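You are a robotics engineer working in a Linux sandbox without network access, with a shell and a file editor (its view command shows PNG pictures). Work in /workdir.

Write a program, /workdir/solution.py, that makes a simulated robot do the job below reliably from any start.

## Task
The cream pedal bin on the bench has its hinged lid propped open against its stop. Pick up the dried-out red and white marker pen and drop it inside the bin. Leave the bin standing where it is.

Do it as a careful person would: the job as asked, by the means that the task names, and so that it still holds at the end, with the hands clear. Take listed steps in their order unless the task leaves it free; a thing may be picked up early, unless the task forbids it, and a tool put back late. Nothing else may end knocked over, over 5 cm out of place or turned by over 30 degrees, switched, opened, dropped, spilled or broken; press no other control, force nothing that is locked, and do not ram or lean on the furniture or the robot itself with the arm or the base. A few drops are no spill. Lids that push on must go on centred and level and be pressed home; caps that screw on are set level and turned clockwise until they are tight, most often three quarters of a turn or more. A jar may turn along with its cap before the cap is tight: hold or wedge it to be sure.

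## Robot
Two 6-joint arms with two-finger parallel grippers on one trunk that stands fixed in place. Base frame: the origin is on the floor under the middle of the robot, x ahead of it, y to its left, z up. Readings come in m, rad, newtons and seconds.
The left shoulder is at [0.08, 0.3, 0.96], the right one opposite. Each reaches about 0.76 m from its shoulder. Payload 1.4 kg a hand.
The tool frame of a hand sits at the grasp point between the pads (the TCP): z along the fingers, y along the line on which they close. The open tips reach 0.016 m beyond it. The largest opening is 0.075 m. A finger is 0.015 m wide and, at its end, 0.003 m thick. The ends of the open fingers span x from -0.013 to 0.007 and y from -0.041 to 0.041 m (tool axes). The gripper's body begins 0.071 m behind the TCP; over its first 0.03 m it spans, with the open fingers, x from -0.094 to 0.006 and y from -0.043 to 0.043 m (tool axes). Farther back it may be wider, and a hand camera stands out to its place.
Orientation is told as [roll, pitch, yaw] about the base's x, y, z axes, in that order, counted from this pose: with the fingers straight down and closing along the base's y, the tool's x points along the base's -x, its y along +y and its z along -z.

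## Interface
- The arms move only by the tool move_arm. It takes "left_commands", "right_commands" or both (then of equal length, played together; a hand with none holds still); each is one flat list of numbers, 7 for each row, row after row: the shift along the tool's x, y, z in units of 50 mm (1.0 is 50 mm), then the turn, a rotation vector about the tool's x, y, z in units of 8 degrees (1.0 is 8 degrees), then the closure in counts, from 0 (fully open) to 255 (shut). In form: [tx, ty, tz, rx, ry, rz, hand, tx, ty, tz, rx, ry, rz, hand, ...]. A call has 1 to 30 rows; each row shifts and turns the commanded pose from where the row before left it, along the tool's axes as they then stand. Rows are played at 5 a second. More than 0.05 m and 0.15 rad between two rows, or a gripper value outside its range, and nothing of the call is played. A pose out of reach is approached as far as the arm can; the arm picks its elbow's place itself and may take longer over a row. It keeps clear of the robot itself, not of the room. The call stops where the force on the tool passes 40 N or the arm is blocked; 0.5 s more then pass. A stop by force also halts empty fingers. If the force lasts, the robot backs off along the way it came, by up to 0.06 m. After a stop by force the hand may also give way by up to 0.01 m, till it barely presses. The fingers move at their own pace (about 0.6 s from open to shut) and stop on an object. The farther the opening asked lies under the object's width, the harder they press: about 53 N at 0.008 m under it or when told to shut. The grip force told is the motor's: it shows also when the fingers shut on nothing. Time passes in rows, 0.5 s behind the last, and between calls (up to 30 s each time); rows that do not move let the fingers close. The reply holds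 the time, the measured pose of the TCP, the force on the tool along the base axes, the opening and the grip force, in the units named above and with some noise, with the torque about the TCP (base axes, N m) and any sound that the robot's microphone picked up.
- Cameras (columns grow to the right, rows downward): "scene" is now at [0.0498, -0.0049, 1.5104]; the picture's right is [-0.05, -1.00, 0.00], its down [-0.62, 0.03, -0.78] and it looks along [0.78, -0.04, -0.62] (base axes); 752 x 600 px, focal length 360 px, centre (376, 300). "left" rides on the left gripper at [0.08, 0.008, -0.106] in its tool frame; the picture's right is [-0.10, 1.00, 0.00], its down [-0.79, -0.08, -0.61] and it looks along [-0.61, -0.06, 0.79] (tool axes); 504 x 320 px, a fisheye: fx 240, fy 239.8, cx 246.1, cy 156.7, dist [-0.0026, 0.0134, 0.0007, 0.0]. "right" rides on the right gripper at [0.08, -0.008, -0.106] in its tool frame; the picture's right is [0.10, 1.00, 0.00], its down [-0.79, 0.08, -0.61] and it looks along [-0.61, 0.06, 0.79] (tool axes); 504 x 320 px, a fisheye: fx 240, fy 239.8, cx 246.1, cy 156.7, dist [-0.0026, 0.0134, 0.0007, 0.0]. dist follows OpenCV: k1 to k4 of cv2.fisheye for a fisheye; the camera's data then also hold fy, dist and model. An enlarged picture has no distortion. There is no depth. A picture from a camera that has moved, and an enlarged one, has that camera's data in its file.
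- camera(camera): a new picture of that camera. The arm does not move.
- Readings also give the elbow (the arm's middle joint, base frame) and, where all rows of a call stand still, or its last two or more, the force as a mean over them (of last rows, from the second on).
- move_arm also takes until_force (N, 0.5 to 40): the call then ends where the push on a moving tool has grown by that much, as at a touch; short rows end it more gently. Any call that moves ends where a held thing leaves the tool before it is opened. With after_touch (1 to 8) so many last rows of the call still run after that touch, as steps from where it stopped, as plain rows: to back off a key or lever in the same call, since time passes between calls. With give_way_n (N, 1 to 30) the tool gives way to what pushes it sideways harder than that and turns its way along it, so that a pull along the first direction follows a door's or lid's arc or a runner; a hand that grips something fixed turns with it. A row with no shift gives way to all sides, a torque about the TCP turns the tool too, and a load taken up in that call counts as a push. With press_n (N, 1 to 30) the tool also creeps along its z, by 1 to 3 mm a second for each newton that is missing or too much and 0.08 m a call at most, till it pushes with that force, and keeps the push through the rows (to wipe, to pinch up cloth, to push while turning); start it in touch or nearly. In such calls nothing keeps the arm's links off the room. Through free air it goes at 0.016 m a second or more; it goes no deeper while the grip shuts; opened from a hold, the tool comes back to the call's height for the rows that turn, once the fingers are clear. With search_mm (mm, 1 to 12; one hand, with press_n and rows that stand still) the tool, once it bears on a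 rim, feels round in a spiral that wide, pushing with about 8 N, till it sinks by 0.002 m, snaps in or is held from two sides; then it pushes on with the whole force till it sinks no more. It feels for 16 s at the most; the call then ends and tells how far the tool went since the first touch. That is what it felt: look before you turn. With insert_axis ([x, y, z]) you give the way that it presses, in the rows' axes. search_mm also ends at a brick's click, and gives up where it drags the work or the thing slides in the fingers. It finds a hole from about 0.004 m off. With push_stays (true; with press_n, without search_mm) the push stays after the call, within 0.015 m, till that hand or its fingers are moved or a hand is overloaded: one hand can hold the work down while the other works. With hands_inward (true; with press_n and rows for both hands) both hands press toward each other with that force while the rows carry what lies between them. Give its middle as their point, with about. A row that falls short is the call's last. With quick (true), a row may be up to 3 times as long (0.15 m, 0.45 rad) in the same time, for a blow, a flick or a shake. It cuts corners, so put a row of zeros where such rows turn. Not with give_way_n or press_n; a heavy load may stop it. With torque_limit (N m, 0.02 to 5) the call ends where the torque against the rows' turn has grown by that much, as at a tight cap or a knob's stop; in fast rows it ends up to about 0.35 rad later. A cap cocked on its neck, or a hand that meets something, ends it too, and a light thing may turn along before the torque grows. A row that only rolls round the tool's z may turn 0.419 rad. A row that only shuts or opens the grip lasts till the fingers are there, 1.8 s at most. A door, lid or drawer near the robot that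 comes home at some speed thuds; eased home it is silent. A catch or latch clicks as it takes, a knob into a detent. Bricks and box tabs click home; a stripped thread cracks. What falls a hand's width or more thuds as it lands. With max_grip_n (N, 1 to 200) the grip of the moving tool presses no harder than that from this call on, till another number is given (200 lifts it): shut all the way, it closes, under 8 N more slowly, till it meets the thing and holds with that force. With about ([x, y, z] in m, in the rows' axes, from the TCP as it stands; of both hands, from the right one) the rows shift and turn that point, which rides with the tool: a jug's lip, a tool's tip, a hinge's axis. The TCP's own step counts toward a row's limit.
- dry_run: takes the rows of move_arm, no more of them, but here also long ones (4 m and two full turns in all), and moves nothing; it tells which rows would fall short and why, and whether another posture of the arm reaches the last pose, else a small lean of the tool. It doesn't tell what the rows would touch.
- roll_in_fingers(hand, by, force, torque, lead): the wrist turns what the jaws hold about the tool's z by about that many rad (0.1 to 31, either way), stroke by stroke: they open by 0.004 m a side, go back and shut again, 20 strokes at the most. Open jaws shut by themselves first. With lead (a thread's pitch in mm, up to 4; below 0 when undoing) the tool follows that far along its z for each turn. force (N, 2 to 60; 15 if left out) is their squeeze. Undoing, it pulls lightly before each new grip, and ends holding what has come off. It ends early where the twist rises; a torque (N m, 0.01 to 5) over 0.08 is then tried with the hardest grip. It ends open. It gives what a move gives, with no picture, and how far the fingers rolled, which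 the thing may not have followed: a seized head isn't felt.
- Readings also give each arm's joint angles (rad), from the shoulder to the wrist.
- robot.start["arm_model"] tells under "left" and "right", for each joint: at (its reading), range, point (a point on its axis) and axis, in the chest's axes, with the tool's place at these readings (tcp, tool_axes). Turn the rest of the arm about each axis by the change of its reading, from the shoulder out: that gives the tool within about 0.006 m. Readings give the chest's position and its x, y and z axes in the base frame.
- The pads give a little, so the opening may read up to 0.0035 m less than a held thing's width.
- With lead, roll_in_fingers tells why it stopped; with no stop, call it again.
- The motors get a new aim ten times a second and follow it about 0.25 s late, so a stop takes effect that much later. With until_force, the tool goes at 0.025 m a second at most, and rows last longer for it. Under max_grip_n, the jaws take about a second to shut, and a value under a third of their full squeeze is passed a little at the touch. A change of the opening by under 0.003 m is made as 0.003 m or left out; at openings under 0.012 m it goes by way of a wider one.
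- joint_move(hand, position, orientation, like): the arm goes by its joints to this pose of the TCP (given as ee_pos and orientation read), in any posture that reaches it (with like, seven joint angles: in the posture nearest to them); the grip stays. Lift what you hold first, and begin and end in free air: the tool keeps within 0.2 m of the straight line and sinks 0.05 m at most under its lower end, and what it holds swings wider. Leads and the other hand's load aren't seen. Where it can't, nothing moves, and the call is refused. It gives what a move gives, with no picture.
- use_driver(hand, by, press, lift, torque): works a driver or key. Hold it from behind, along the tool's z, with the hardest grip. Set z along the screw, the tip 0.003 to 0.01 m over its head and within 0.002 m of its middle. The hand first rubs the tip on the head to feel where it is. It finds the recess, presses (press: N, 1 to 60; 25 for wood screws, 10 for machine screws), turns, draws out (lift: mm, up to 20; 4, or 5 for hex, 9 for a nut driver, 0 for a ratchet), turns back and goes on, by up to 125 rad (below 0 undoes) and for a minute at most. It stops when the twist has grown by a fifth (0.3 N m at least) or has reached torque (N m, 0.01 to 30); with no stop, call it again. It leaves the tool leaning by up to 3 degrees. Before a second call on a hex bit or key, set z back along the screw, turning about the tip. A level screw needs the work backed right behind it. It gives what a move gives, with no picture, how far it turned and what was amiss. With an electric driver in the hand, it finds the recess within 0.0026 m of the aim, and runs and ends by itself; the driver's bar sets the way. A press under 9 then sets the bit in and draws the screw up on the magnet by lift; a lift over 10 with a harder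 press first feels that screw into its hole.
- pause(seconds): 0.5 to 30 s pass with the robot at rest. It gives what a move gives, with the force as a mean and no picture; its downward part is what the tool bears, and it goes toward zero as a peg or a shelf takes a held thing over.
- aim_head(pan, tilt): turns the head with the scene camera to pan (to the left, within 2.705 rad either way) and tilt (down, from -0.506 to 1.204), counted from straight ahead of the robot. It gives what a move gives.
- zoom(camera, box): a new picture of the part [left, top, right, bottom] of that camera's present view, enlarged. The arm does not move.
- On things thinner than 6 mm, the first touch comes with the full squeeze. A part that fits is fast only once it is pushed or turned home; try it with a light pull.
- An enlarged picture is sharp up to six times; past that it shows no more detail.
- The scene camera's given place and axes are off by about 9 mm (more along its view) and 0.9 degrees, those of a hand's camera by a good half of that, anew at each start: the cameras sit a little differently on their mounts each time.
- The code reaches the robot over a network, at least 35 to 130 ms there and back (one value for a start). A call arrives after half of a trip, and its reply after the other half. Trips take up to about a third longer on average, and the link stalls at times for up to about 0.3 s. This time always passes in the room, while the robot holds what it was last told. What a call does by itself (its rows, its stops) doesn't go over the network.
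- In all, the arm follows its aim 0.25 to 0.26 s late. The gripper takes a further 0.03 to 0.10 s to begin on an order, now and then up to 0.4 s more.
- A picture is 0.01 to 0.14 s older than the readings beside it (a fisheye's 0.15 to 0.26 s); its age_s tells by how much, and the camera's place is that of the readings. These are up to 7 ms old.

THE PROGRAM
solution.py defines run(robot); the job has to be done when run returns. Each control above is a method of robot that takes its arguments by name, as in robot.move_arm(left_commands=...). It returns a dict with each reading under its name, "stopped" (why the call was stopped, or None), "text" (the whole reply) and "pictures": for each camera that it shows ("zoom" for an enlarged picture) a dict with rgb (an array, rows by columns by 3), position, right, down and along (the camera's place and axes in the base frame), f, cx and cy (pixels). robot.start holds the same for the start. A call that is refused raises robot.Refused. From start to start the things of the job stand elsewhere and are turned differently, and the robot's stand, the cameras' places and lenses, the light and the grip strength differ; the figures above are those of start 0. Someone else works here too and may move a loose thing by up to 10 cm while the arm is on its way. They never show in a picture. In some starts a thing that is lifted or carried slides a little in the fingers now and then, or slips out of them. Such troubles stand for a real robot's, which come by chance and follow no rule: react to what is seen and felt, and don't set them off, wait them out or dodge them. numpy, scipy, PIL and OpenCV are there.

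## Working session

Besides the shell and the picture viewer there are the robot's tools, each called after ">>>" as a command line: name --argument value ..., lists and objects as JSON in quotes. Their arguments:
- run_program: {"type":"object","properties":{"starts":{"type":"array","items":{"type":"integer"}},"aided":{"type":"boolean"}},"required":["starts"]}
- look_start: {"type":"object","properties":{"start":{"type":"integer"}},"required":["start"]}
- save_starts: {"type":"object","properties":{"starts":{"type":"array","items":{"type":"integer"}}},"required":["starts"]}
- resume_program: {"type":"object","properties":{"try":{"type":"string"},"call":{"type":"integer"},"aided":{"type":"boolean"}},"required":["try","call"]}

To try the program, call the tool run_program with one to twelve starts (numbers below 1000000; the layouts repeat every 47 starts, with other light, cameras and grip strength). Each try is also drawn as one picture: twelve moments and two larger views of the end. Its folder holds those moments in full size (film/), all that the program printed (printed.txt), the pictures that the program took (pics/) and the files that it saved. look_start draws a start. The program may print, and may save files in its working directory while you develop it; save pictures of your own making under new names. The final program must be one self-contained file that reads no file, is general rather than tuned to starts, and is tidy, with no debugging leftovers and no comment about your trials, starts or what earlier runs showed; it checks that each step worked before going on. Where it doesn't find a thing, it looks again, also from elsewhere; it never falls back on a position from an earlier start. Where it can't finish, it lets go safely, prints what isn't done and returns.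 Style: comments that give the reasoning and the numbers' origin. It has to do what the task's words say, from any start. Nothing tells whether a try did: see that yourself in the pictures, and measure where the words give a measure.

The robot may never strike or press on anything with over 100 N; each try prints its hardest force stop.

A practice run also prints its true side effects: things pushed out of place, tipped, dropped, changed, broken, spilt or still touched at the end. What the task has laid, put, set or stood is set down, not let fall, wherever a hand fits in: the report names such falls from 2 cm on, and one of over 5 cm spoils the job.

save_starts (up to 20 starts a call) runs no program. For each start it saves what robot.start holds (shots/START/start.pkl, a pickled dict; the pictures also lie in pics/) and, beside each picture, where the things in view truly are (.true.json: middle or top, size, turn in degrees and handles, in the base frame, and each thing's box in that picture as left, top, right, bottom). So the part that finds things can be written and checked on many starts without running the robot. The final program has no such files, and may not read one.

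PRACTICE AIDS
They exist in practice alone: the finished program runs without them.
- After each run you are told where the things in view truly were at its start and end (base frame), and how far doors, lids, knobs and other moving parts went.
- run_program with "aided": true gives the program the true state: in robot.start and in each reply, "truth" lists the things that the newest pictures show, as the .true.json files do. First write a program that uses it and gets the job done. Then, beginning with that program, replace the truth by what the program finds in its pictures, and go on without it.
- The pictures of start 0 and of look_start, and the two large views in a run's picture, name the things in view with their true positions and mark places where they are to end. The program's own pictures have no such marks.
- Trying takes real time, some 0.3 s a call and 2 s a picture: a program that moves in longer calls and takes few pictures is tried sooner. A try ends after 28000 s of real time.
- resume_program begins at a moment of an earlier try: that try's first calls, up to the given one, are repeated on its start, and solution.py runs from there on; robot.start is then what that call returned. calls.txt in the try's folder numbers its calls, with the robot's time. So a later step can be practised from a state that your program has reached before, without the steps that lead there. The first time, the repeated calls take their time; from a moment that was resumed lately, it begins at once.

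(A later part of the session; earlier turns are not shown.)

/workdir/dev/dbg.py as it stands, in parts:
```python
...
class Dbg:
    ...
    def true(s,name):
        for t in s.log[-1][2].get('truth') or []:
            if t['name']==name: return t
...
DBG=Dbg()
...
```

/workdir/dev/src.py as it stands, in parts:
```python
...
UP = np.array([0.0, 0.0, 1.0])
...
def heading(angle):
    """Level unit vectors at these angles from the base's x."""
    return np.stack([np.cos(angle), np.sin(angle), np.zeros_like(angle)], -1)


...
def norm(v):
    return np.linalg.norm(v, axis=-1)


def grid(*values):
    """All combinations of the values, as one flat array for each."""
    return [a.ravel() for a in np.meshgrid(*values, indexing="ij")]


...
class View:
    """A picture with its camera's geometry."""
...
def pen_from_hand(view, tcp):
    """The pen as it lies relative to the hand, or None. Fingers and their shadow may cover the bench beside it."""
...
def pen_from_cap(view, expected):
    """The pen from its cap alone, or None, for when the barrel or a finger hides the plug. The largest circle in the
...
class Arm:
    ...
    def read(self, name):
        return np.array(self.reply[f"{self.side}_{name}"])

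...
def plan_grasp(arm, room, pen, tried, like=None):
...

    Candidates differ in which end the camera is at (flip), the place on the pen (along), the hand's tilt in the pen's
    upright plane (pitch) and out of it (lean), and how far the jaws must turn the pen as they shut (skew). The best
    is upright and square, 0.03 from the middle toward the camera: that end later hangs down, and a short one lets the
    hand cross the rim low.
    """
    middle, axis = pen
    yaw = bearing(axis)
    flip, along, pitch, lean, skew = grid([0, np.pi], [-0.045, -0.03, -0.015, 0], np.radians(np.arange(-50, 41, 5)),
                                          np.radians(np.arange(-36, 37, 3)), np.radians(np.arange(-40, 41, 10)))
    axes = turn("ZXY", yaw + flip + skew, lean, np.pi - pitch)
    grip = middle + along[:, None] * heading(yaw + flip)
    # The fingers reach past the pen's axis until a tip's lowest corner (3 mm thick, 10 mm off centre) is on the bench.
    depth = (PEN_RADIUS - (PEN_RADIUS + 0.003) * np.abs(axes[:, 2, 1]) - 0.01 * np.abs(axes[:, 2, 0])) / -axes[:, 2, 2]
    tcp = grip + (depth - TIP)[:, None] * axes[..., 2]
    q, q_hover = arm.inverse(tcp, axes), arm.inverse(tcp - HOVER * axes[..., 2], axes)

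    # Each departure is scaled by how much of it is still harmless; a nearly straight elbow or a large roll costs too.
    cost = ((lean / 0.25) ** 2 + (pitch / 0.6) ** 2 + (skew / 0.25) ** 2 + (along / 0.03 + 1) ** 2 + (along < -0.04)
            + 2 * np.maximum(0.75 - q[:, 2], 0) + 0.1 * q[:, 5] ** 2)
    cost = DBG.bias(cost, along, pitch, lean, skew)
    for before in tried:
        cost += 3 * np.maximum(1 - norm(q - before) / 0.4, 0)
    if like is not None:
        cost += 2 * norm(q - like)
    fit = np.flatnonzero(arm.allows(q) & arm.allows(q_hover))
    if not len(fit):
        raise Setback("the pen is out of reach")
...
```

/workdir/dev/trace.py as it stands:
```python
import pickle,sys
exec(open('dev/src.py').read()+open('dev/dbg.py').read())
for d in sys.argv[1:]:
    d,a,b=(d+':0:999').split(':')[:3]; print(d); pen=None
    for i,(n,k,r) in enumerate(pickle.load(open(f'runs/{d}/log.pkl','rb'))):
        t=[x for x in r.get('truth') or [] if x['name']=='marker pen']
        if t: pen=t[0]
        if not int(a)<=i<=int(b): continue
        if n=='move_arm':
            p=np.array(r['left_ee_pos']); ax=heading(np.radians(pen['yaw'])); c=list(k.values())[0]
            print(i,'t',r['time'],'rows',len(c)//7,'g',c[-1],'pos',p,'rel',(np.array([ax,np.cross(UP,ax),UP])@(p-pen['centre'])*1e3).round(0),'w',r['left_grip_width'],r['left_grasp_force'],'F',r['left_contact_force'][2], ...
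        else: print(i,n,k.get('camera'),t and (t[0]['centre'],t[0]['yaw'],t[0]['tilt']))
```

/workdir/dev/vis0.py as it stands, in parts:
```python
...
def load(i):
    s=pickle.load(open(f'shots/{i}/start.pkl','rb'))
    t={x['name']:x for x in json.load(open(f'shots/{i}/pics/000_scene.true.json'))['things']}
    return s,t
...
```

```bash
cd /workdir; cat runs/020_start71/printed.txt | cut -c1-200; python dev/trace.py 020_start71:36:52; grep -h "  bench" runs/01[789]*/printed.txt runs/02*/printed.txt | awk '{print $2}' | sort | uniq -c; cat dev/hands.py; cat dev/t7.py
```

```text
TARGET (40, 21, -10)
survey [ 12. -19.] pen [0.623  0.1725] [ 25. -19.]
grasp left along 0.0 p/l/s [ 40.  18. -10.] gap 0.031
  sight 8 [0.5497 0.2083] moved [ 44. -25.]
Starting afresh: the pen is no longer where it was seen.
survey [ 13. -19.] pen [0.5661 0.187 ] [ 24. -18.]
grasp left along -0.015 p/l/s [ 40.  21. -10.] gap 0.042
  by cap
  bench 1 -2.9 pressed [ 1. -2. 12.] F 4.2
  t 37.2 pos [0.4618 0.1518 0.9268] err [ 1.1  3.2 -8.6] [ 0.5  1.3 -0.2] F [ 0.1 -0.2  0.2] w 0.0 stopped in row 8 (left hand): the held thing left the tool; the commanded pose is now the measured on
Starting afresh: the arm was stopped (stopped in row 8 (left hand): the held thing left the tool; the commanded pose is now the measured one).
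  before realign [-0.5     0.0712 -1.2653]
  realign [-0.4    -0.3288 -1.1653] None
survey [ 12. -19.] pen [0.5288 0.1695] [ 23. -18.]
  by cap
  sight 28 [0.4885 0.1721] moved [ 23. -18.]
Starting afresh: the pen is no longer where it was seen.
survey [ 12. -19.] pen [0.5289 0.1695] [ 23. -17.]
  by cap
  sight 33 [0.4855 0.1715] moved [ 23. -17.]
Starting afresh: the pen is no longer where it was seen.
survey [ 13. -19.] pen [0.5291 0.1694] [ 23. -18.]
grasp left along -0.045 p/l/s [ 40.  21. -10.] gap 0.042
  by cap
  bench 3 -19.8 pressed [ 1. -0.  5.] F 1.6
  held [-34.   0.  47.] -> None w 0.0155 true-read [23. -2. -3.] tilt 73 52
  t 92.6 pos [0.5832 0.0042 1.3078] err [58.3 83.2 -2.2] [-0.2  0.1  9.8] F [-3.4  1.3 -4.1] w 0.0 stopped in row 8 (left hand): the held thing left the tool; the commanded pose is now the measured on
Starting afresh: the arm was stopped (stopped in row 8 (left hand): the held thing left the tool; the commanded pose is now the measured one).
  before realign [ 3.6    -0.0288  7.7347]
  realign [ 1.3    -1.2288  3.7347] None
  lookout [-0.3322  0.7227  0.6153  1.5191 -0.0965 -0.3184] False 0.118
  lookout [-0.0929  0.5918  0.8352  1.4658  0.1694  0.5858] True 0.0838
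  lookout [ 0.0074  0.5676  0.8758  1.4322 -0.1402 -0.4738] True 0.0879
  route gap 0.0152 ends 0.0152 0.11
  lookout [-0.3322  0.7253  0.6108  1.5211 -0.0965 -0.3183] False 0.1304
  lookout [-0.5359  0.9681  0.2402  1.832  -0.2829 -1.2215] False 0.1907
  lookout [-0.6079  0.9802  0.2402  1.6229 -0.0318 -0.1031] False 0.1413
Not done: the pen has not been put in the bin; it is nowhere to be seen.
020_start71
36 zoom scene ([0.506, 0.187, 0.869], -161.0, 18)
37 t 70.3 rows 19 g 78.0 pos [0.4776 0.1367 0.9379] rel [43. 38. 69.] w 0.0521 0.2 F -0.9  
38 camera left ([0.506, 0.187, 0.869], -161.0, 18)
39 t 73.6 rows 11 g 78.0 pos [0.4201 0.1407 0.9124] rel [96. 16. 43.] w 0.0521 0.1 F 1.3  
40 camera left ([0.506, 0.187, 0.869], -161.0, 18)
41 t 75.7 rows 7 g 78.0 pos [0.4353 0.1551 0.8883] rel [77.  7. 19.] w 0.0521 0.1 F 1.1  
42 t 76.8 rows 3 g 78.0 pos [0.4357 0.1552 0.8824] rel [77.  7. 13.] w 0.0521 0.0 F 1.6  
43 t 78.0 rows 3 g 78.0 pos [0.4352 0.1553 0.8774] rel [77.  7.  8.] w 0.0521 0.1 F 0.7  
44 t 79.2 rows 3 g 78.0 pos [0.4366 0.1547 0.8745] rel [76.  8.  6.] w 0.0521 0.1 F 2.2  
45 t 80.4 rows 3 g 78.0 pos [0.4359 0.1549 0.868 ] rel [77.  8. -1.] w 0.0521 0.2 F 1.6  
46 t 82.6 rows 8 g 255.0 pos [0.4364 0.1551 0.8631] rel [77. -2. -6.] w 0.0172 52.0 F 2.4  
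47 t 85.0 rows 9 g 255.0 pos [0.3927 0.1269 0.9277] rel [81.  1.  9.] w 0.016 51.8 F -3.3  
48 t 90.0 rows 21 g 255.0 pos [0.6326 0.1097 1.2988] rel [ 68.  -9. -33.] w 0.0155 50.0 F -1.1  
49 camera left ([0.699, 0.094, 1.332], 174.0, 73)
50 camera scene ([0.699, 0.094, 1.332], 174.0, 73)
51 t 92.6 rows 14 g 255.0 pos [0.5832 0.0042 1.3078] rel [-89.  58. 414.] w 0.0 40.3 F -4.1 thud stopped in row 8 (left hand): 
52 t 94.6 rows 6 g 78.0 pos [0.581  0.0056 1.3132] rel [-91.  57. 419.] w 0.0522 0.0 F -2.5  
     20 0
     16 1
      4 2
      2 3
import sys,pickle,cv2,numpy as np
ims=[]
for a in sys.argv[1:]:
    d,*sel=a.split(':'); sel=[int(x) for x in sel[0].split(',')] if sel else None
    for i,(n,k,r) in enumerate(pickle.load(open('runs/'+d.replace('runs/','')+'/log.pkl','rb'))):
        if n=='camera' and k['camera']!='scene' and (sel is None or i in sel):
            im=r['pictures'][k['camera']]['rgb'][:,:,::-1].copy(); cv2.putText(im,d[-14:]+' '+str(i),(5,310),0,0.5,(0,255,0),1); ims.append(im)
while len(ims)%3: ims.append(ims[0]*0)
cv2.imwrite('dev/o.png',np.vstack([np.hstack(ims[k:k+3]) for k in range(0,len(ims),3)]))
# offline: pen finder on all logged hand pictures taken with open fingers, and on the saved scene pictures
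import pickle,glob,json,sys
exec(open('dev/src.py').read()+open('dev/dbg.py').read())
E=[]
for f in sorted(glob.glob('runs/*/log.pkl')):
    if f.split('/')[1]<(sys.argv[1] if len(sys.argv)>1 else '006'): continue
    last=None; out=[]
    for i,(n,k,r) in enumerate(pickle.load(open(f,'rb'))):
        if 'left_ee_pos' in r: last=r
        if n=='camera' and k['camera']=='left' and last['left_grip_width']>0.04 and last['left_ee_pos'][2]<1.05:
            t=[x for x in r.get('truth',[]) if x['name']=='marker pen']
            p=pen_from_hand(View(r['pictures']['left']),np.array(last['left_ee_pos']))
            if p is None: out.append(f'{i}:None'); continue
            if t:
                ax=heading(np.radians(t[0]['yaw'])); d=p[0]-t[0]['centre']
                out.append(f"{i}:({d@ax*1e3:.0f},{d@np.cross(UP,ax)*1e3:.0f},{np.degrees(np.arctan2(np.cross(ax,p[1])[2],ax@p[1])):.0f}|{DBG.cost:.2f})")
    print(f.split('/')[1],*out)
for i in range(36):
    s=pickle.load(open(f'shots/{i}/start.pkl','rb')); t={x['name']:x for x in json.load(open(f'shots/{i}/pics/000_scene.true.json'))['things']}
    v=View(s['pictures']['scene']); b,e=find_bin(v); v=v.nudged(e); px=find_pen(v,0.2,0.75)
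    if px is None: print(i,'no pen'); continue
    p=pen_pose(v,px); m=t['marker pen']; ends=v.on_level(px,PEN_Z)
    E.append(np.r_[(b-t['pedal bin']['centre'])[:2]*1e3,(p[0]-m['centre'])[:2]*1e3,(np.degrees(np.arctan2(p[1][1],p[1][0]))-m['yaw']+180)%360-180,(norm(ends[0]-ends[1])-red_ends(v,ends)[1].sum())*1e3,DBG.cost])
E=np.array(E); print(E.mean(0),E.std(0),np.abs(E).max(0),sep='\n')
```

```bash
cd /workdir; cat > dev/t12.py <<'E'
import pickle,glob,json,sys
exec(open('dev/src.py').read()+open('dev/dbg.py').read()); DBG.quiet=True
E=[]
for f in sorted(glob.glob('runs/*/log.pkl')):
    if f.split('/')[1]<'015': continue
    last=None; out=[]
    for i,(n,k,r) in enumerate(pickle.load(open(f,'rb'))):
        if 'left_ee_pos' in r: last=r
        if n=='camera' and k['camera']=='left' and last['left_grip_width']>0.04 and last['left_ee_pos'][2]<0.97:
            t=[x for x in r.get('truth',[]) if x['name']=='marker pen']
            if not t: continue
            v=View(r['pictures']['left']); tcp=np.array(last['left_ee_pos'])
            p=pen_from_hand(v,tcp)
            ax=heading(np.radians(t[0]['yaw'])); true=(np.array(t[0]['centre']),ax)
            c=pen_from_cap(v,true)
            if c is None: continue
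            s=np.sign((v.origin-true[0])@ax)   # + : cap toward camera
            sight=true[0]+0.044*ax-v.origin; el=np.degrees(np.arccos(abs(sight@ax)/norm(sight)))
            d=c[0]-true[0]; e=(p[0]-true[0]) if p else np.full(3,np.nan)
            E.append([s,el,norm(sight)*1e3,d@ax*1e3*s,d@np.cross(UP,ax)*1e3,e@ax*1e3*s,e@np.cross(UP,ax)*1e3])
            if p is None or el<45: print(f.split('/')[1],i,np.round(E[-1]))
E=np.array(E)
for s in (1,-1):
  for lo,hi in ((0,45),(45,65),(65,91)):
    m=(E[:,0]==s)&(E[:,1]>=lo)&(E[:,1]<hi)
    if m.any(): print(s,lo,hi,m.sum(),'cap',np.median(E[m,3]).round(),np.std(E[m,3]).round(),'both',np.nanmedian(E[m,5]).round(),np.nanstd(E[m,5]).round(),'range',np.median(E[m,2]).round())
E
python dev/t12.py; python dev/hands.py 020_start71:28,33,38,40,49 021_start71
```

```text
015_start10 7 [ -1.  41. 228.  72.  16.  nan  nan]
015_start10 12 [ -1.  44. 254. -16.   2.  -4.  -0.]
015_start10 14 [ -1.  37. 223. -36.   4.  -1.   1.]
015_start10 16 [ -1.  30. 201. -47.   8.   2.   4.]
015_start27 5 [ -1.  25. 285. -34.   6.   1.   7.]
015_start27 7 [ -1.  19. 253.  86.   8.   1.   9.]
015_start27 12 [ -1.  24. 286. -60.   2.   1.   6.]
015_start27 16 [ -1.  25. 284. -36.   5.   1.   7.]
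015_start27 20 [ -1.  25. 283. -36.   5.   1.   7.]
015_start27 24 [ -1.  24. 286. -33.   5.   1.   7.]
015_start27 28 [ -1.  24. 288. -59.   2.   1.   7.]
015_start31 7 [ -1.  38. 229. -20.  -8.   1.  -3.]
015_start31 9 [ -1.  32. 208. -37. -11.   3.  -4.]
015_start35 5 [ -1.  41. 257.   2.   9.  -1.  12.]
015_start35 7 [ -1.  34. 231. -18.  11.  -3.  11.]
015_start35 9 [ -1.  28. 209. -22.  10.  -5.  10.]
016_start27 5 [ -1.  32. 281. -35.   2.  -2.   6.]
016_start27 7 [ -1.  28. 239. -42.   6.  -2.   8.]
016_start32 5 [ -1.  33. 262. -53.  -7.   0.  -5.]
016_start32 7 [ -1.  27. 241. -77.  -3.  -1.  -2.]
016_start5 5 [ -1.  31. 259. -28.  -0.   1.  -4.]
016_start5 7 [ -1.  22. 296. -32.   3.  -2.  -0.]
016_start5 12 [ -1.  23. 270. -18.  -2.   3.  -6.]
016_start5 14 [ -1.  20. 250. -64.  -1.   3.  -6.]
017_start31 7 [ -1.  52. 169. -14.  -5.  nan  nan]
017_start6 7 [  1.  44. 171.  12.   2.  10.   3.]
017_start8 5 [ -1.  43. 258.  16. -19.   5. -18.]
017_start8 7 [ -1.  29. 261. -29.  10. -12.  11.]
017_start8 12 [ -1.  36. 269. -12.  -6.   4.  -6.]
017_start8 14 [ -1.  31. 240. -13.  -5.   3.  -6.]
018_start11 7 [  1.  89. 177.  -1.   1.  nan  nan]
018_start11 12 [  1.  28. 214. -13.  20.  nan  nan]
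018_start11 16 [  1.  27. 216. -10.  16.  nan  nan]
018_start11 20 [  1.  30. 210.  -7.  25. -14.  24.]
018_start11 22 [  1.  23. 165. -16.  24.  nan  nan]
018_start11 27 [  1.  35. 207.  -5.  24.  nan  nan]
018_start11 31 [  1.  28. 212.  -9.  17.  nan  nan]
018_start11 35 [  1.  25. 217. -15.  14.  nan  nan]
018_start11 39 [  1.  33. 213. -30.  39.  nan  nan]
018_start12 7 [ -1.  43. 221.  -4.   1.   0.   0.]
018_start15 5 [ -1.  45. 257. -14.   7.  -7.   4.]
018_start15 7 [ -1.  39. 222. -25.   6.  -6.   5.]
018_start16 5 [ -1.  42. 261.  -3.   0.  -4.   1.]
018_start16 7 [ -1.  38. 220. -30.  -3.  -4.  -1.]
018_start17 5 [ -1.  40. 263. -16.  -8.  -4.  -8.]
018_start17 7 [ -1.  33. 224. -28.  -7.  -2.  -6.]
018_start22 5 [ -1.  30. 286.  -5.  -5.  -3.  -4.]
018_start22 7 [ -1.  24. 241. -52.  -5.  -2.  -2.]
019_start24 7 [  1.  42. 165.  -2.   6.  -2.   5.]
019_start28 7 [ -1.  44. 209. -19.   5.  -3.   3.]
019_start29 5 [ -1.  39. 251.  -5.  -3.   6.  -4.]
019_start29 7 [ -1.  31. 245.  86.   4.  nan  nan]
019_start29 12 [ -1.  26. 261. -23.  -5.   7.  -4.]
019_start29 14 [ -1.  20. 251. -72.  -2.   7.  -1.]
019_start30 7 [ -1.  35. 256.  -5.  -6.  -6.  -6.]
019_start30 12 [ -1.  32. 273. -19.  -4. -10.  -5.]
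019_start30 14 [ -1.  29. 229. -51.  -7.  -9.  -7.]
019_start33 7 [ -1.  43. 218.  -9.  -1.   4.  -5.]
020_start60 6 [  1.  29. 200.   5.   9.  nan  nan]
020_start60 8 [  1.  22. 174.  -7.   6.  nan  nan]
020_start61 5 [  1.  37. 193.   5.  15.  nan  nan]
020_start61 9 [  1.  28. 198.   4.  17.  nan  nan]
020_start61 11 [  1.  22. 173.  -4.  14.  nan  nan]
020_start63 5 [ -1.  23. 261. -32.  -1.   4.  -1.]
020_start63 7 [ -1.  17. 236.  87.  -3.   5.  -3.]
020_start69 5 [ -1.  40. 274. -14.  -3.  -4.  -5.]
020_start69 7 [ -1.  33. 237. -21.  -4.  -3.  -5.]
020_start71 6 [  1.  38. 165.  19.   6.  16.   5.]
020_start71 8 [  1.  42. 121.   3.   5.  -8.  -0.]
020_start71 14 [  1.  32. 191.  15.   6.  19.   6.]
020_start71 16 [  1.  26. 170.  11.   3.  nan  nan]
020_start71 28 [  1.  30. 201.  21.   7.  nan  nan]
020_start71 33 [  1.  29. 202.  24.   7.  nan  nan]
020_start71 38 [  1.  42. 168.  26.   8.  17.   6.]
020_start71 40 [  1.  22. 194.  20.   4.  nan  nan]
020_start73 5 [  1.  29. 207.  11.  -2.  nan  nan]
020_start73 7 [  1.  23. 173.  -5.  -0.  nan  nan]
020_start73 19 [  1.  28. 207.   2.  -2.  nan  nan]
020_start73 21 [  1.  24. 169.   1.  -3.  nan  nan]
020_start76 5 [ -1.  20. 278. -57.  10.   2.   7.]
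020_start76 7 [ -1.  15. 267.  62.  10.   4.  10.]
020_start81 5 [  1.  22. 295.   5.   0.  nan  nan]
020_start81 9 [  1.  32. 210.   4.  -4.   8.  -1.]
020_start81 11 [  1.  32. 148.   7.  -4.  10.  -2.]
021_start71 6 [  1.  44. 191.  15.   8.  11.   6.]
021_start71 8 [  1.  39. 174.   7.   5.   9.   3.]
021_start71 20 [  1.  38. 190.  14.   6.  13.   5.]
021_start71 22 [  1.  35. 174.  11.   4.  10.   3.]
1 0 45 34 cap 5.0 13.0 both 10.0 9.0 range 192.0
1 45 65 24 cap 7.0 5.0 both 4.0 3.0 range 175.0
1 65 91 13 cap -2.0 6.0 both 1.0 7.0 range 200.0
-1 0 45 52 cap -23.0 37.0 both 0.0 4.0 range 255.0
-1 45 65 13 cap -9.0 6.0 both -4.0 4.0 range 243.0
-1 65 91 4 cap -4.0 3.0 both -7.0 5.0 range 226.0
```

View /workdir/dev/o.png

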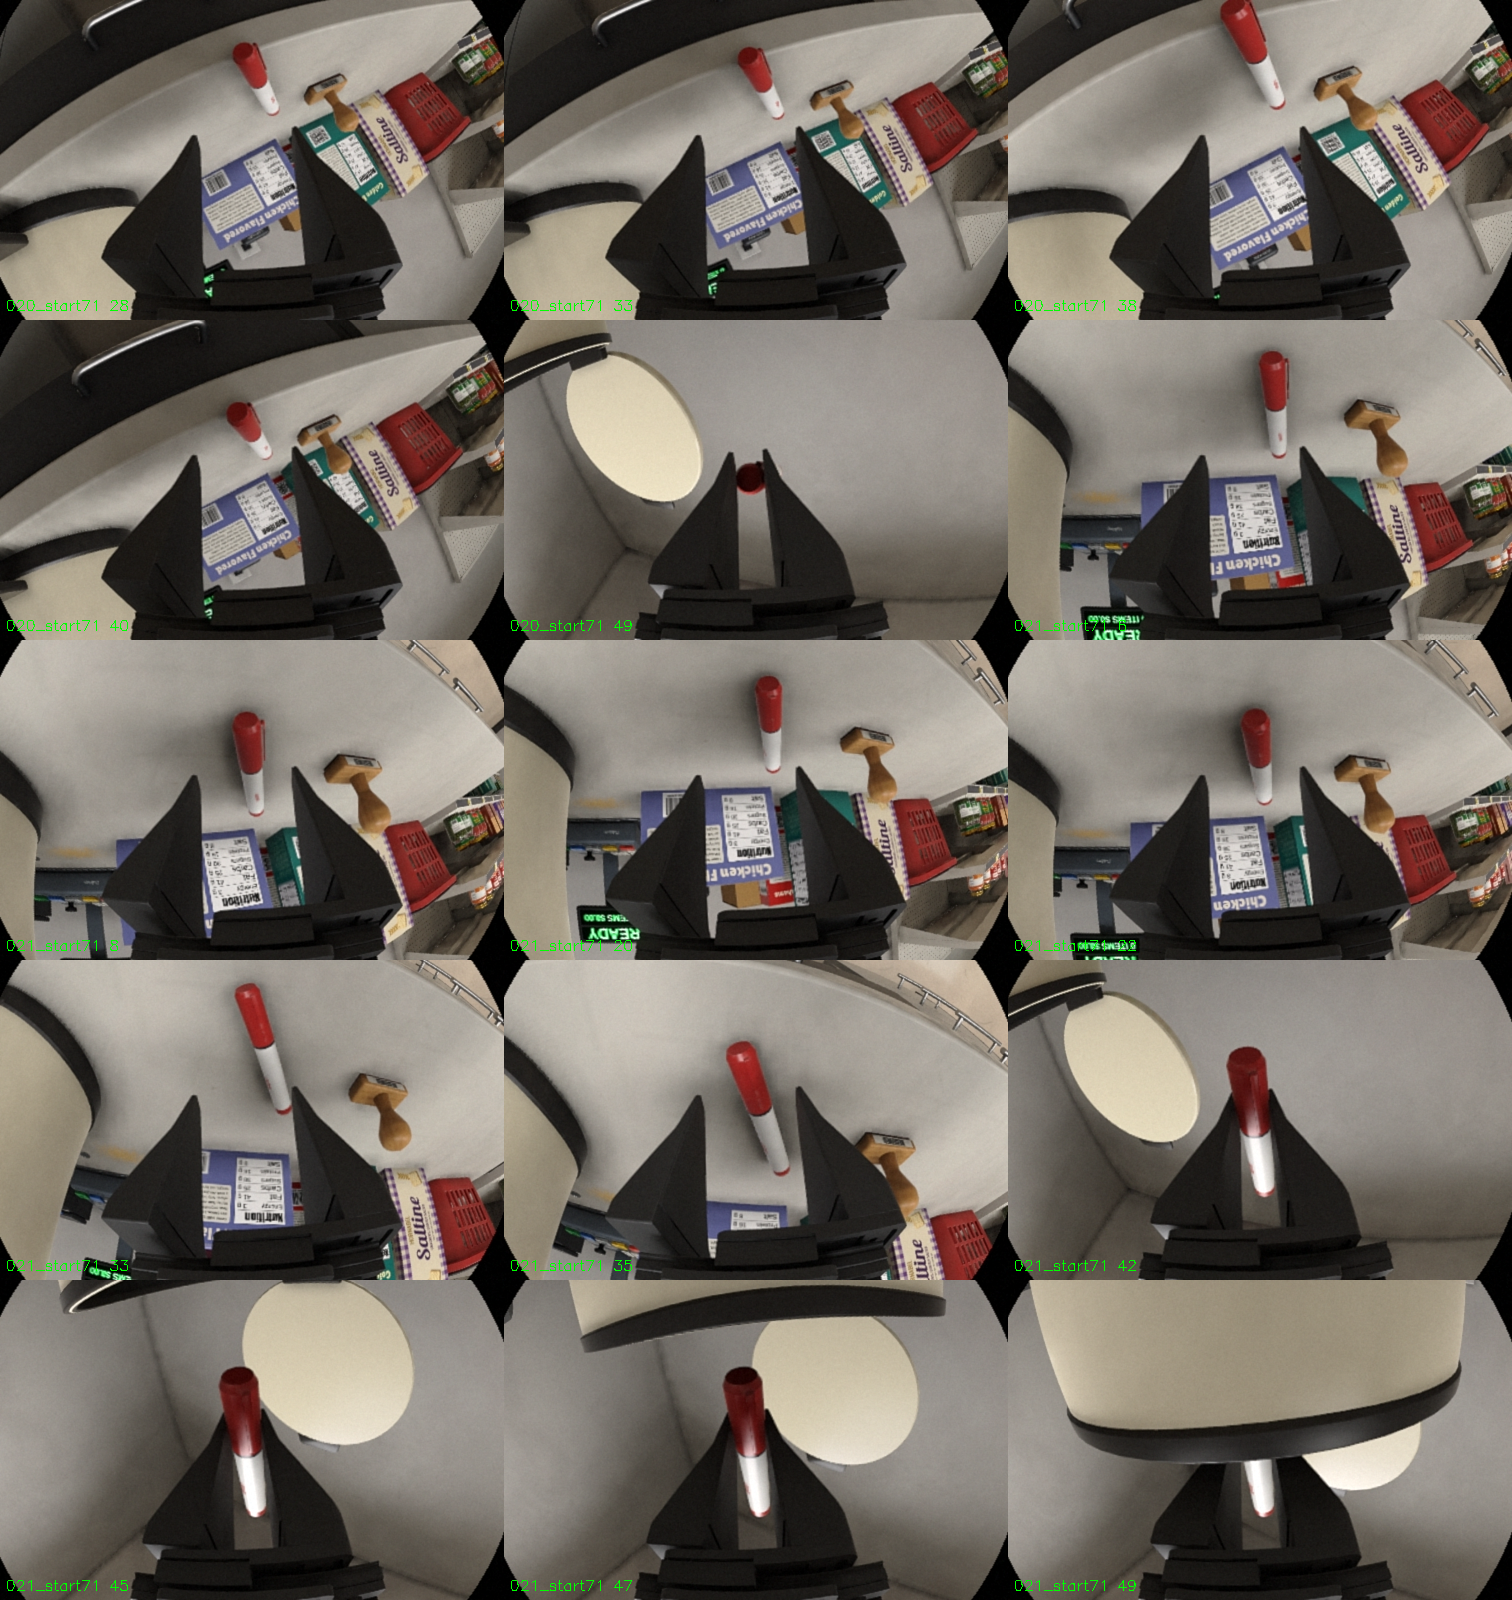

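```bash
cd /workdir; cat dev/mc.py; grep -h "held \[" runs/01[5-9]*/printed.txt runs/02*/printed.txt | cut -c1-110; grep -h "^grasp" runs/01[5-9]*/printed.txt | awk '{print $4}' | sort | uniq -c; nproc
```

```text
# Monte-Carlo: grasp plans for pens moved by 5..11 cm
import pickle,json,sys,time
exec(open('dev/src.py').read()+open('dev/dbg.py').read())
DBG.quiet=True
rng=np.random.default_rng(1); N=int(sys.argv[1]); rows=[]
def boxdist(P,t):
    d=(P-t['centre'])[:,:2]@turn('ZY',np.radians(t['yaw']),0)[:2,:2]
    return norm(np.maximum(np.abs(d)-np.array(t['size'][:2])/2,0)).min()
for i,(s,pic,t) in sorted(pickle.load(open('dev/scenes.pkl','rb')).items()):
    v=View(pic); b,e=find_bin(v); v=v.nudged(e); pen=pen_from_scene(v)
    if pen is None: continue
    room=Room(v,b,pen)
    class R: start=s
    arm=Arm(R,'left'); m=t['marker pen']; off=pen[0]-m['centre']; off[2]=0
    edge=t['rubber stamp']['centre'][0]-0.112
    n=0
    while n<N:
        mv=rng.uniform(0.05,0.105)*heading(rng.uniform(0,7)); yaw=np.radians(m['yaw']+rng.normal()*7)
        c=m['centre']+mv; P=c+np.outer(np.linspace(-PEN_HALF,PEN_HALF,9),heading(yaw))
        if norm((P-t['pedal bin']['centre'])[:,:2]).min()<0.137 or c[0]<edge+0.03: continue
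        if min(boxdist(P,x) for k,x in t.items() if k.endswith(('box','stamp')))<0.012: continue
        n+=1
        try:
            g=plan_grasp(arm,room,(c+off,heading(yaw)),[]); cam=g['tcp']+g['axes']@HAND_CAMERA
            rows.append((i,*c[:2],np.degrees(yaw),norm((c-arm.base)[:2]),1,*DBG.last,0,cam[2]-BENCH_Z))
        except Setback as w:
            rows.append((i,*c[:2],np.degrees(yaw),norm((c-arm.base)[:2]),-1 if 'reach' in str(w) else 0,*[np.nan]*7))
A=np.array(rows); np.save('dev/mc.npy',A)
print('n',len(A),'out of reach',np.mean(A[:,5]==-1),'no room',np.mean(A[:,5]==0))
G=A[A[:,5]==1]
for k,name in zip(range(6,13),'along pitch lean skew gap cost camz'.split()): print(name,np.percentile(G[:,k],[0,2,5,10,25,50,75,90,95,98,100]).round(3))
print(A[A[:,5]<1][:,:6].round(3))
  held [-30.   0.  16.] 170 -> -28.0 w 0.0154 true-read [-2. -6.  0.]
  held [-30.  -0.  18.] 170 -> -34.0 w 0.0155 true-read [-11.   4.  10.]
  held [-29.  -0.  21.] 165 -> -34.0 w 0.0155 true-read [-2. -1. -3.]
  held [-29.  -0.  18.] -15 -> -35.0 w 0.0165 true-read [-14.   3.   8.]
  held [-15.   0.  12.] -5 -> -12.0 w 0.0155 true-read [-11.  -2.   9.]
  held [-27.  -0.  27.] 155 -> -25.0 w 0.0155 true-read [-7. -2.  7.]
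  held [-27.   0.  24.] 155 -> -27.0 w 0.0154 true-read [-2. -4. -2.]
  held [-25.  -0.  31.] 145 -> -29.0 w 0.0153 true-read [  4.  -5. -10.]
  held [-30.  -0.   9.] 180 -> -28.0 w 0.0157 true-read [  9.  -1. -25.]
  held [-30.  -0.  12.] -5 -> -32.0 w 0.0191 true-read [0. 2. 5.]
  held [-15.  -0.  12.] -5 -> -12.0 w 0.0155 true-read [-11.  -2.   9.]
  held [-30.   0.   9.] 0 -> -27.0 w 0.0175 true-read [  8.   3. -18.]
  held [-28.   0.   2.] -160 -> -26.0 w 0.0156 true-read [-10.   3.  10.]
  held [-28.   0.  20.] -20 -> -31.0 w 0.0191 true-read [ 6.  2. -2.]
  held [-30.  -0.   9.] 180 -> -26.0 w 0.0154 true-read [  9.  -2. -24.]
  held [-28.  -0.  22.] 160 -> -31.0 w 0.0156 true-read [-8. -2. 14.]
  held [-30.  -0.  12.] 175 -> -24.0 w 0.0154 true-read [-12.  -1.   8.]
  held [-28.   0.  23.] -20 -> -32.0 w 0.0183 true-read [  9.   1. -14.]
  held [-29.  -0.  20.] -15 -> -31.0 w 0.0185 true-read [  9.  -3. -18.]
  held [-30.  -0.  15.] 170 -> -26.0 w 0.0156 true-read [-15.  -3.  12.]
  held [-30.   0.  14.] 170 -> -27.0 w 0.0157 true-read [  7.  -4. -14.]
  held [-29.   0.  17.] 165 -> -31.0 w 0.0158 true-read [-2. -0.  3.]
  held [-30.   0.   7.] 0 -> -33.0 w 0.0185 true-read [ 5.  0. -8.]
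  held [-14.  -0.   7.] 15 -> -14.0 w 0.0167 true-read [-3. -0.  0.]
  held [-30.   0.  12.] -5 -> -31.0 w 0.0192 true-read [-2. -0.  1.]
  held [-26.  -0.  27.] 150 -> -25.0 w 0.0154 true-read [ 3. -0. -9.]
  held [-30.  -0.   9.] 0 -> -30.0 w 0.0178 true-read [  9.   1. -18.]
  held [-28.   0.   2.] -160 -> -26.0 w 0.0156 true-read [ 13.  -6. -32.]
  held [-30.  -0.  12.] -5 -> -29.0 w 0.0192 true-read [-6. -1. 11.]
  held [-27.  -0.  24.] -25 -> -33.0 w 0.0165 true-read [  0.  -5. -20.]
  held [ 0. -0. 11.] -25 -> -8.0 w 0.0154 true-read [-13.   1.   5.]
  held [-30.  -0.   8.] 180 -> -29.0 w 0.0157 true-read [  7.  -4. -18.]
  held [-25.  -0.  30.] 145 -> -28.0 w 0.0154 true-read [ 3.  0. -3.]
  held [-27.  -0.  23.] 155 -> -27.0 w 0.0156 true-read [  2.  -2. -18.]
  held [-30.   0.   9.] 180 -> -25.0 w 0.0156 true-read [ 4. -6. -4.]
  held [-30.   0.  10.] -5 -> -33.0 w 0.019 true-read [ 3. -0. -3.]
  held [-23.  -0.  37.] -> -18.0 w 0.0164 true-read [  3.  -1. -20.] tilt 80 54
  held [-23.  -0.  37.] -> -18.0 w 0.0164 true-read [  9.  -4. -12.] tilt 103 63
  held [-11.  -0.  23.] -> -11.0 w 0.0156 true-read [ 19.  -5. -12.] tilt 43 54
  held [-43.  -0.  27.] -> -42.0 w 0.0154 true-read [  5.  -1. -11.] tilt 85 83
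  held [-34.   0.  47.] -> None w 0.0155 true-read [23. -2. -3.] tilt 73 52
  held [-23.   0.  36.] -> -42.0 w 0.0166 true-read [-28.   5.  -8.] tilt 71 53
  held [-34.  -0.  48.] -> -31.0 w 0.0153 true-read [ 6. -0.  2.] tilt 62 60
  held [ 0.  0. 16.] -> -1.0 w 0.0155 true-read [4. 0. 4.] tilt 59 54
  held [-30.   0.  15.] -> -33.0 w 0.0167 true-read [  2.  -4. -11.] tilt 85 82
  held [-28.   0.  20.] -> -34.0 w 0.0192 true-read [-11.   1.   6.] tilt 73 74
      3 -0.015
     40 -0.03
      4 -0.045
      1 0.0
2
```

```bash
cd /workdir; cp dev/mc.npy dev/mc_old.npy; cp dev/src.py dev/src_before21.py
python - <<'E'
s=open('dev/src.py').read()
s=s.replace("""grid([0, np.pi], [-0.045, -0.03, -0.015, 0], np.radians(np.arange(-50, 41, 5)),
                                          np.radians""","""grid([0, np.pi], [-0.03, -0.015, 0], np.radians(np.arange(-50, 41, 5)),
                                          np.radians""")
s=s.replace(" + (along / 0.03 + 1) ** 2 + (along < -0.04)\n"," + (along / 0.03 + 1) ** 2\n")
open('dev/src.py','w').write(s)
E
python - <<'E'
import numpy as np
A=np.load('/workdir/dev/mc_old.npy'); print(len(A),np.mean(A[:,5]<1),np.mean(A[:,6]<-0.04))
E
time python dev/mc.py 16
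```

```text
432 0.0023148148148148147 0.06944444444444445
n 432 out of reach 0.0 no room 0.0023148148148148147
along [-0.03  -0.03  -0.03  -0.03  -0.03  -0.03  -0.03  -0.015  0.     0.     0.   ]
pitch [-25. -15. -10. -10.   5.  15.  30.  40.  40.  40.  40.]
lean [-36.  -33.  -22.5 -18.   -9.    0.    9.   18.   21.   28.2  36. ]
skew [-20. -20. -10. -10.   0.   0.   0.  10.  10.  14.  20.]
gap [0.    0.007 0.015 0.023 0.032 0.038 0.044 0.056 0.064 0.067 0.077]
cost [0. 0. 0. 0. 0. 0. 0. 0. 0. 0. 0.]
camz [0.046 0.049 0.05  0.05  0.072 0.1   0.116 0.129 0.136 0.141 0.147]
[[  13.       0.651    0.066 -164.891    0.636    0.   ]]
real	1m35.391s
user	1m31.641s
sys	0m3.975s
```

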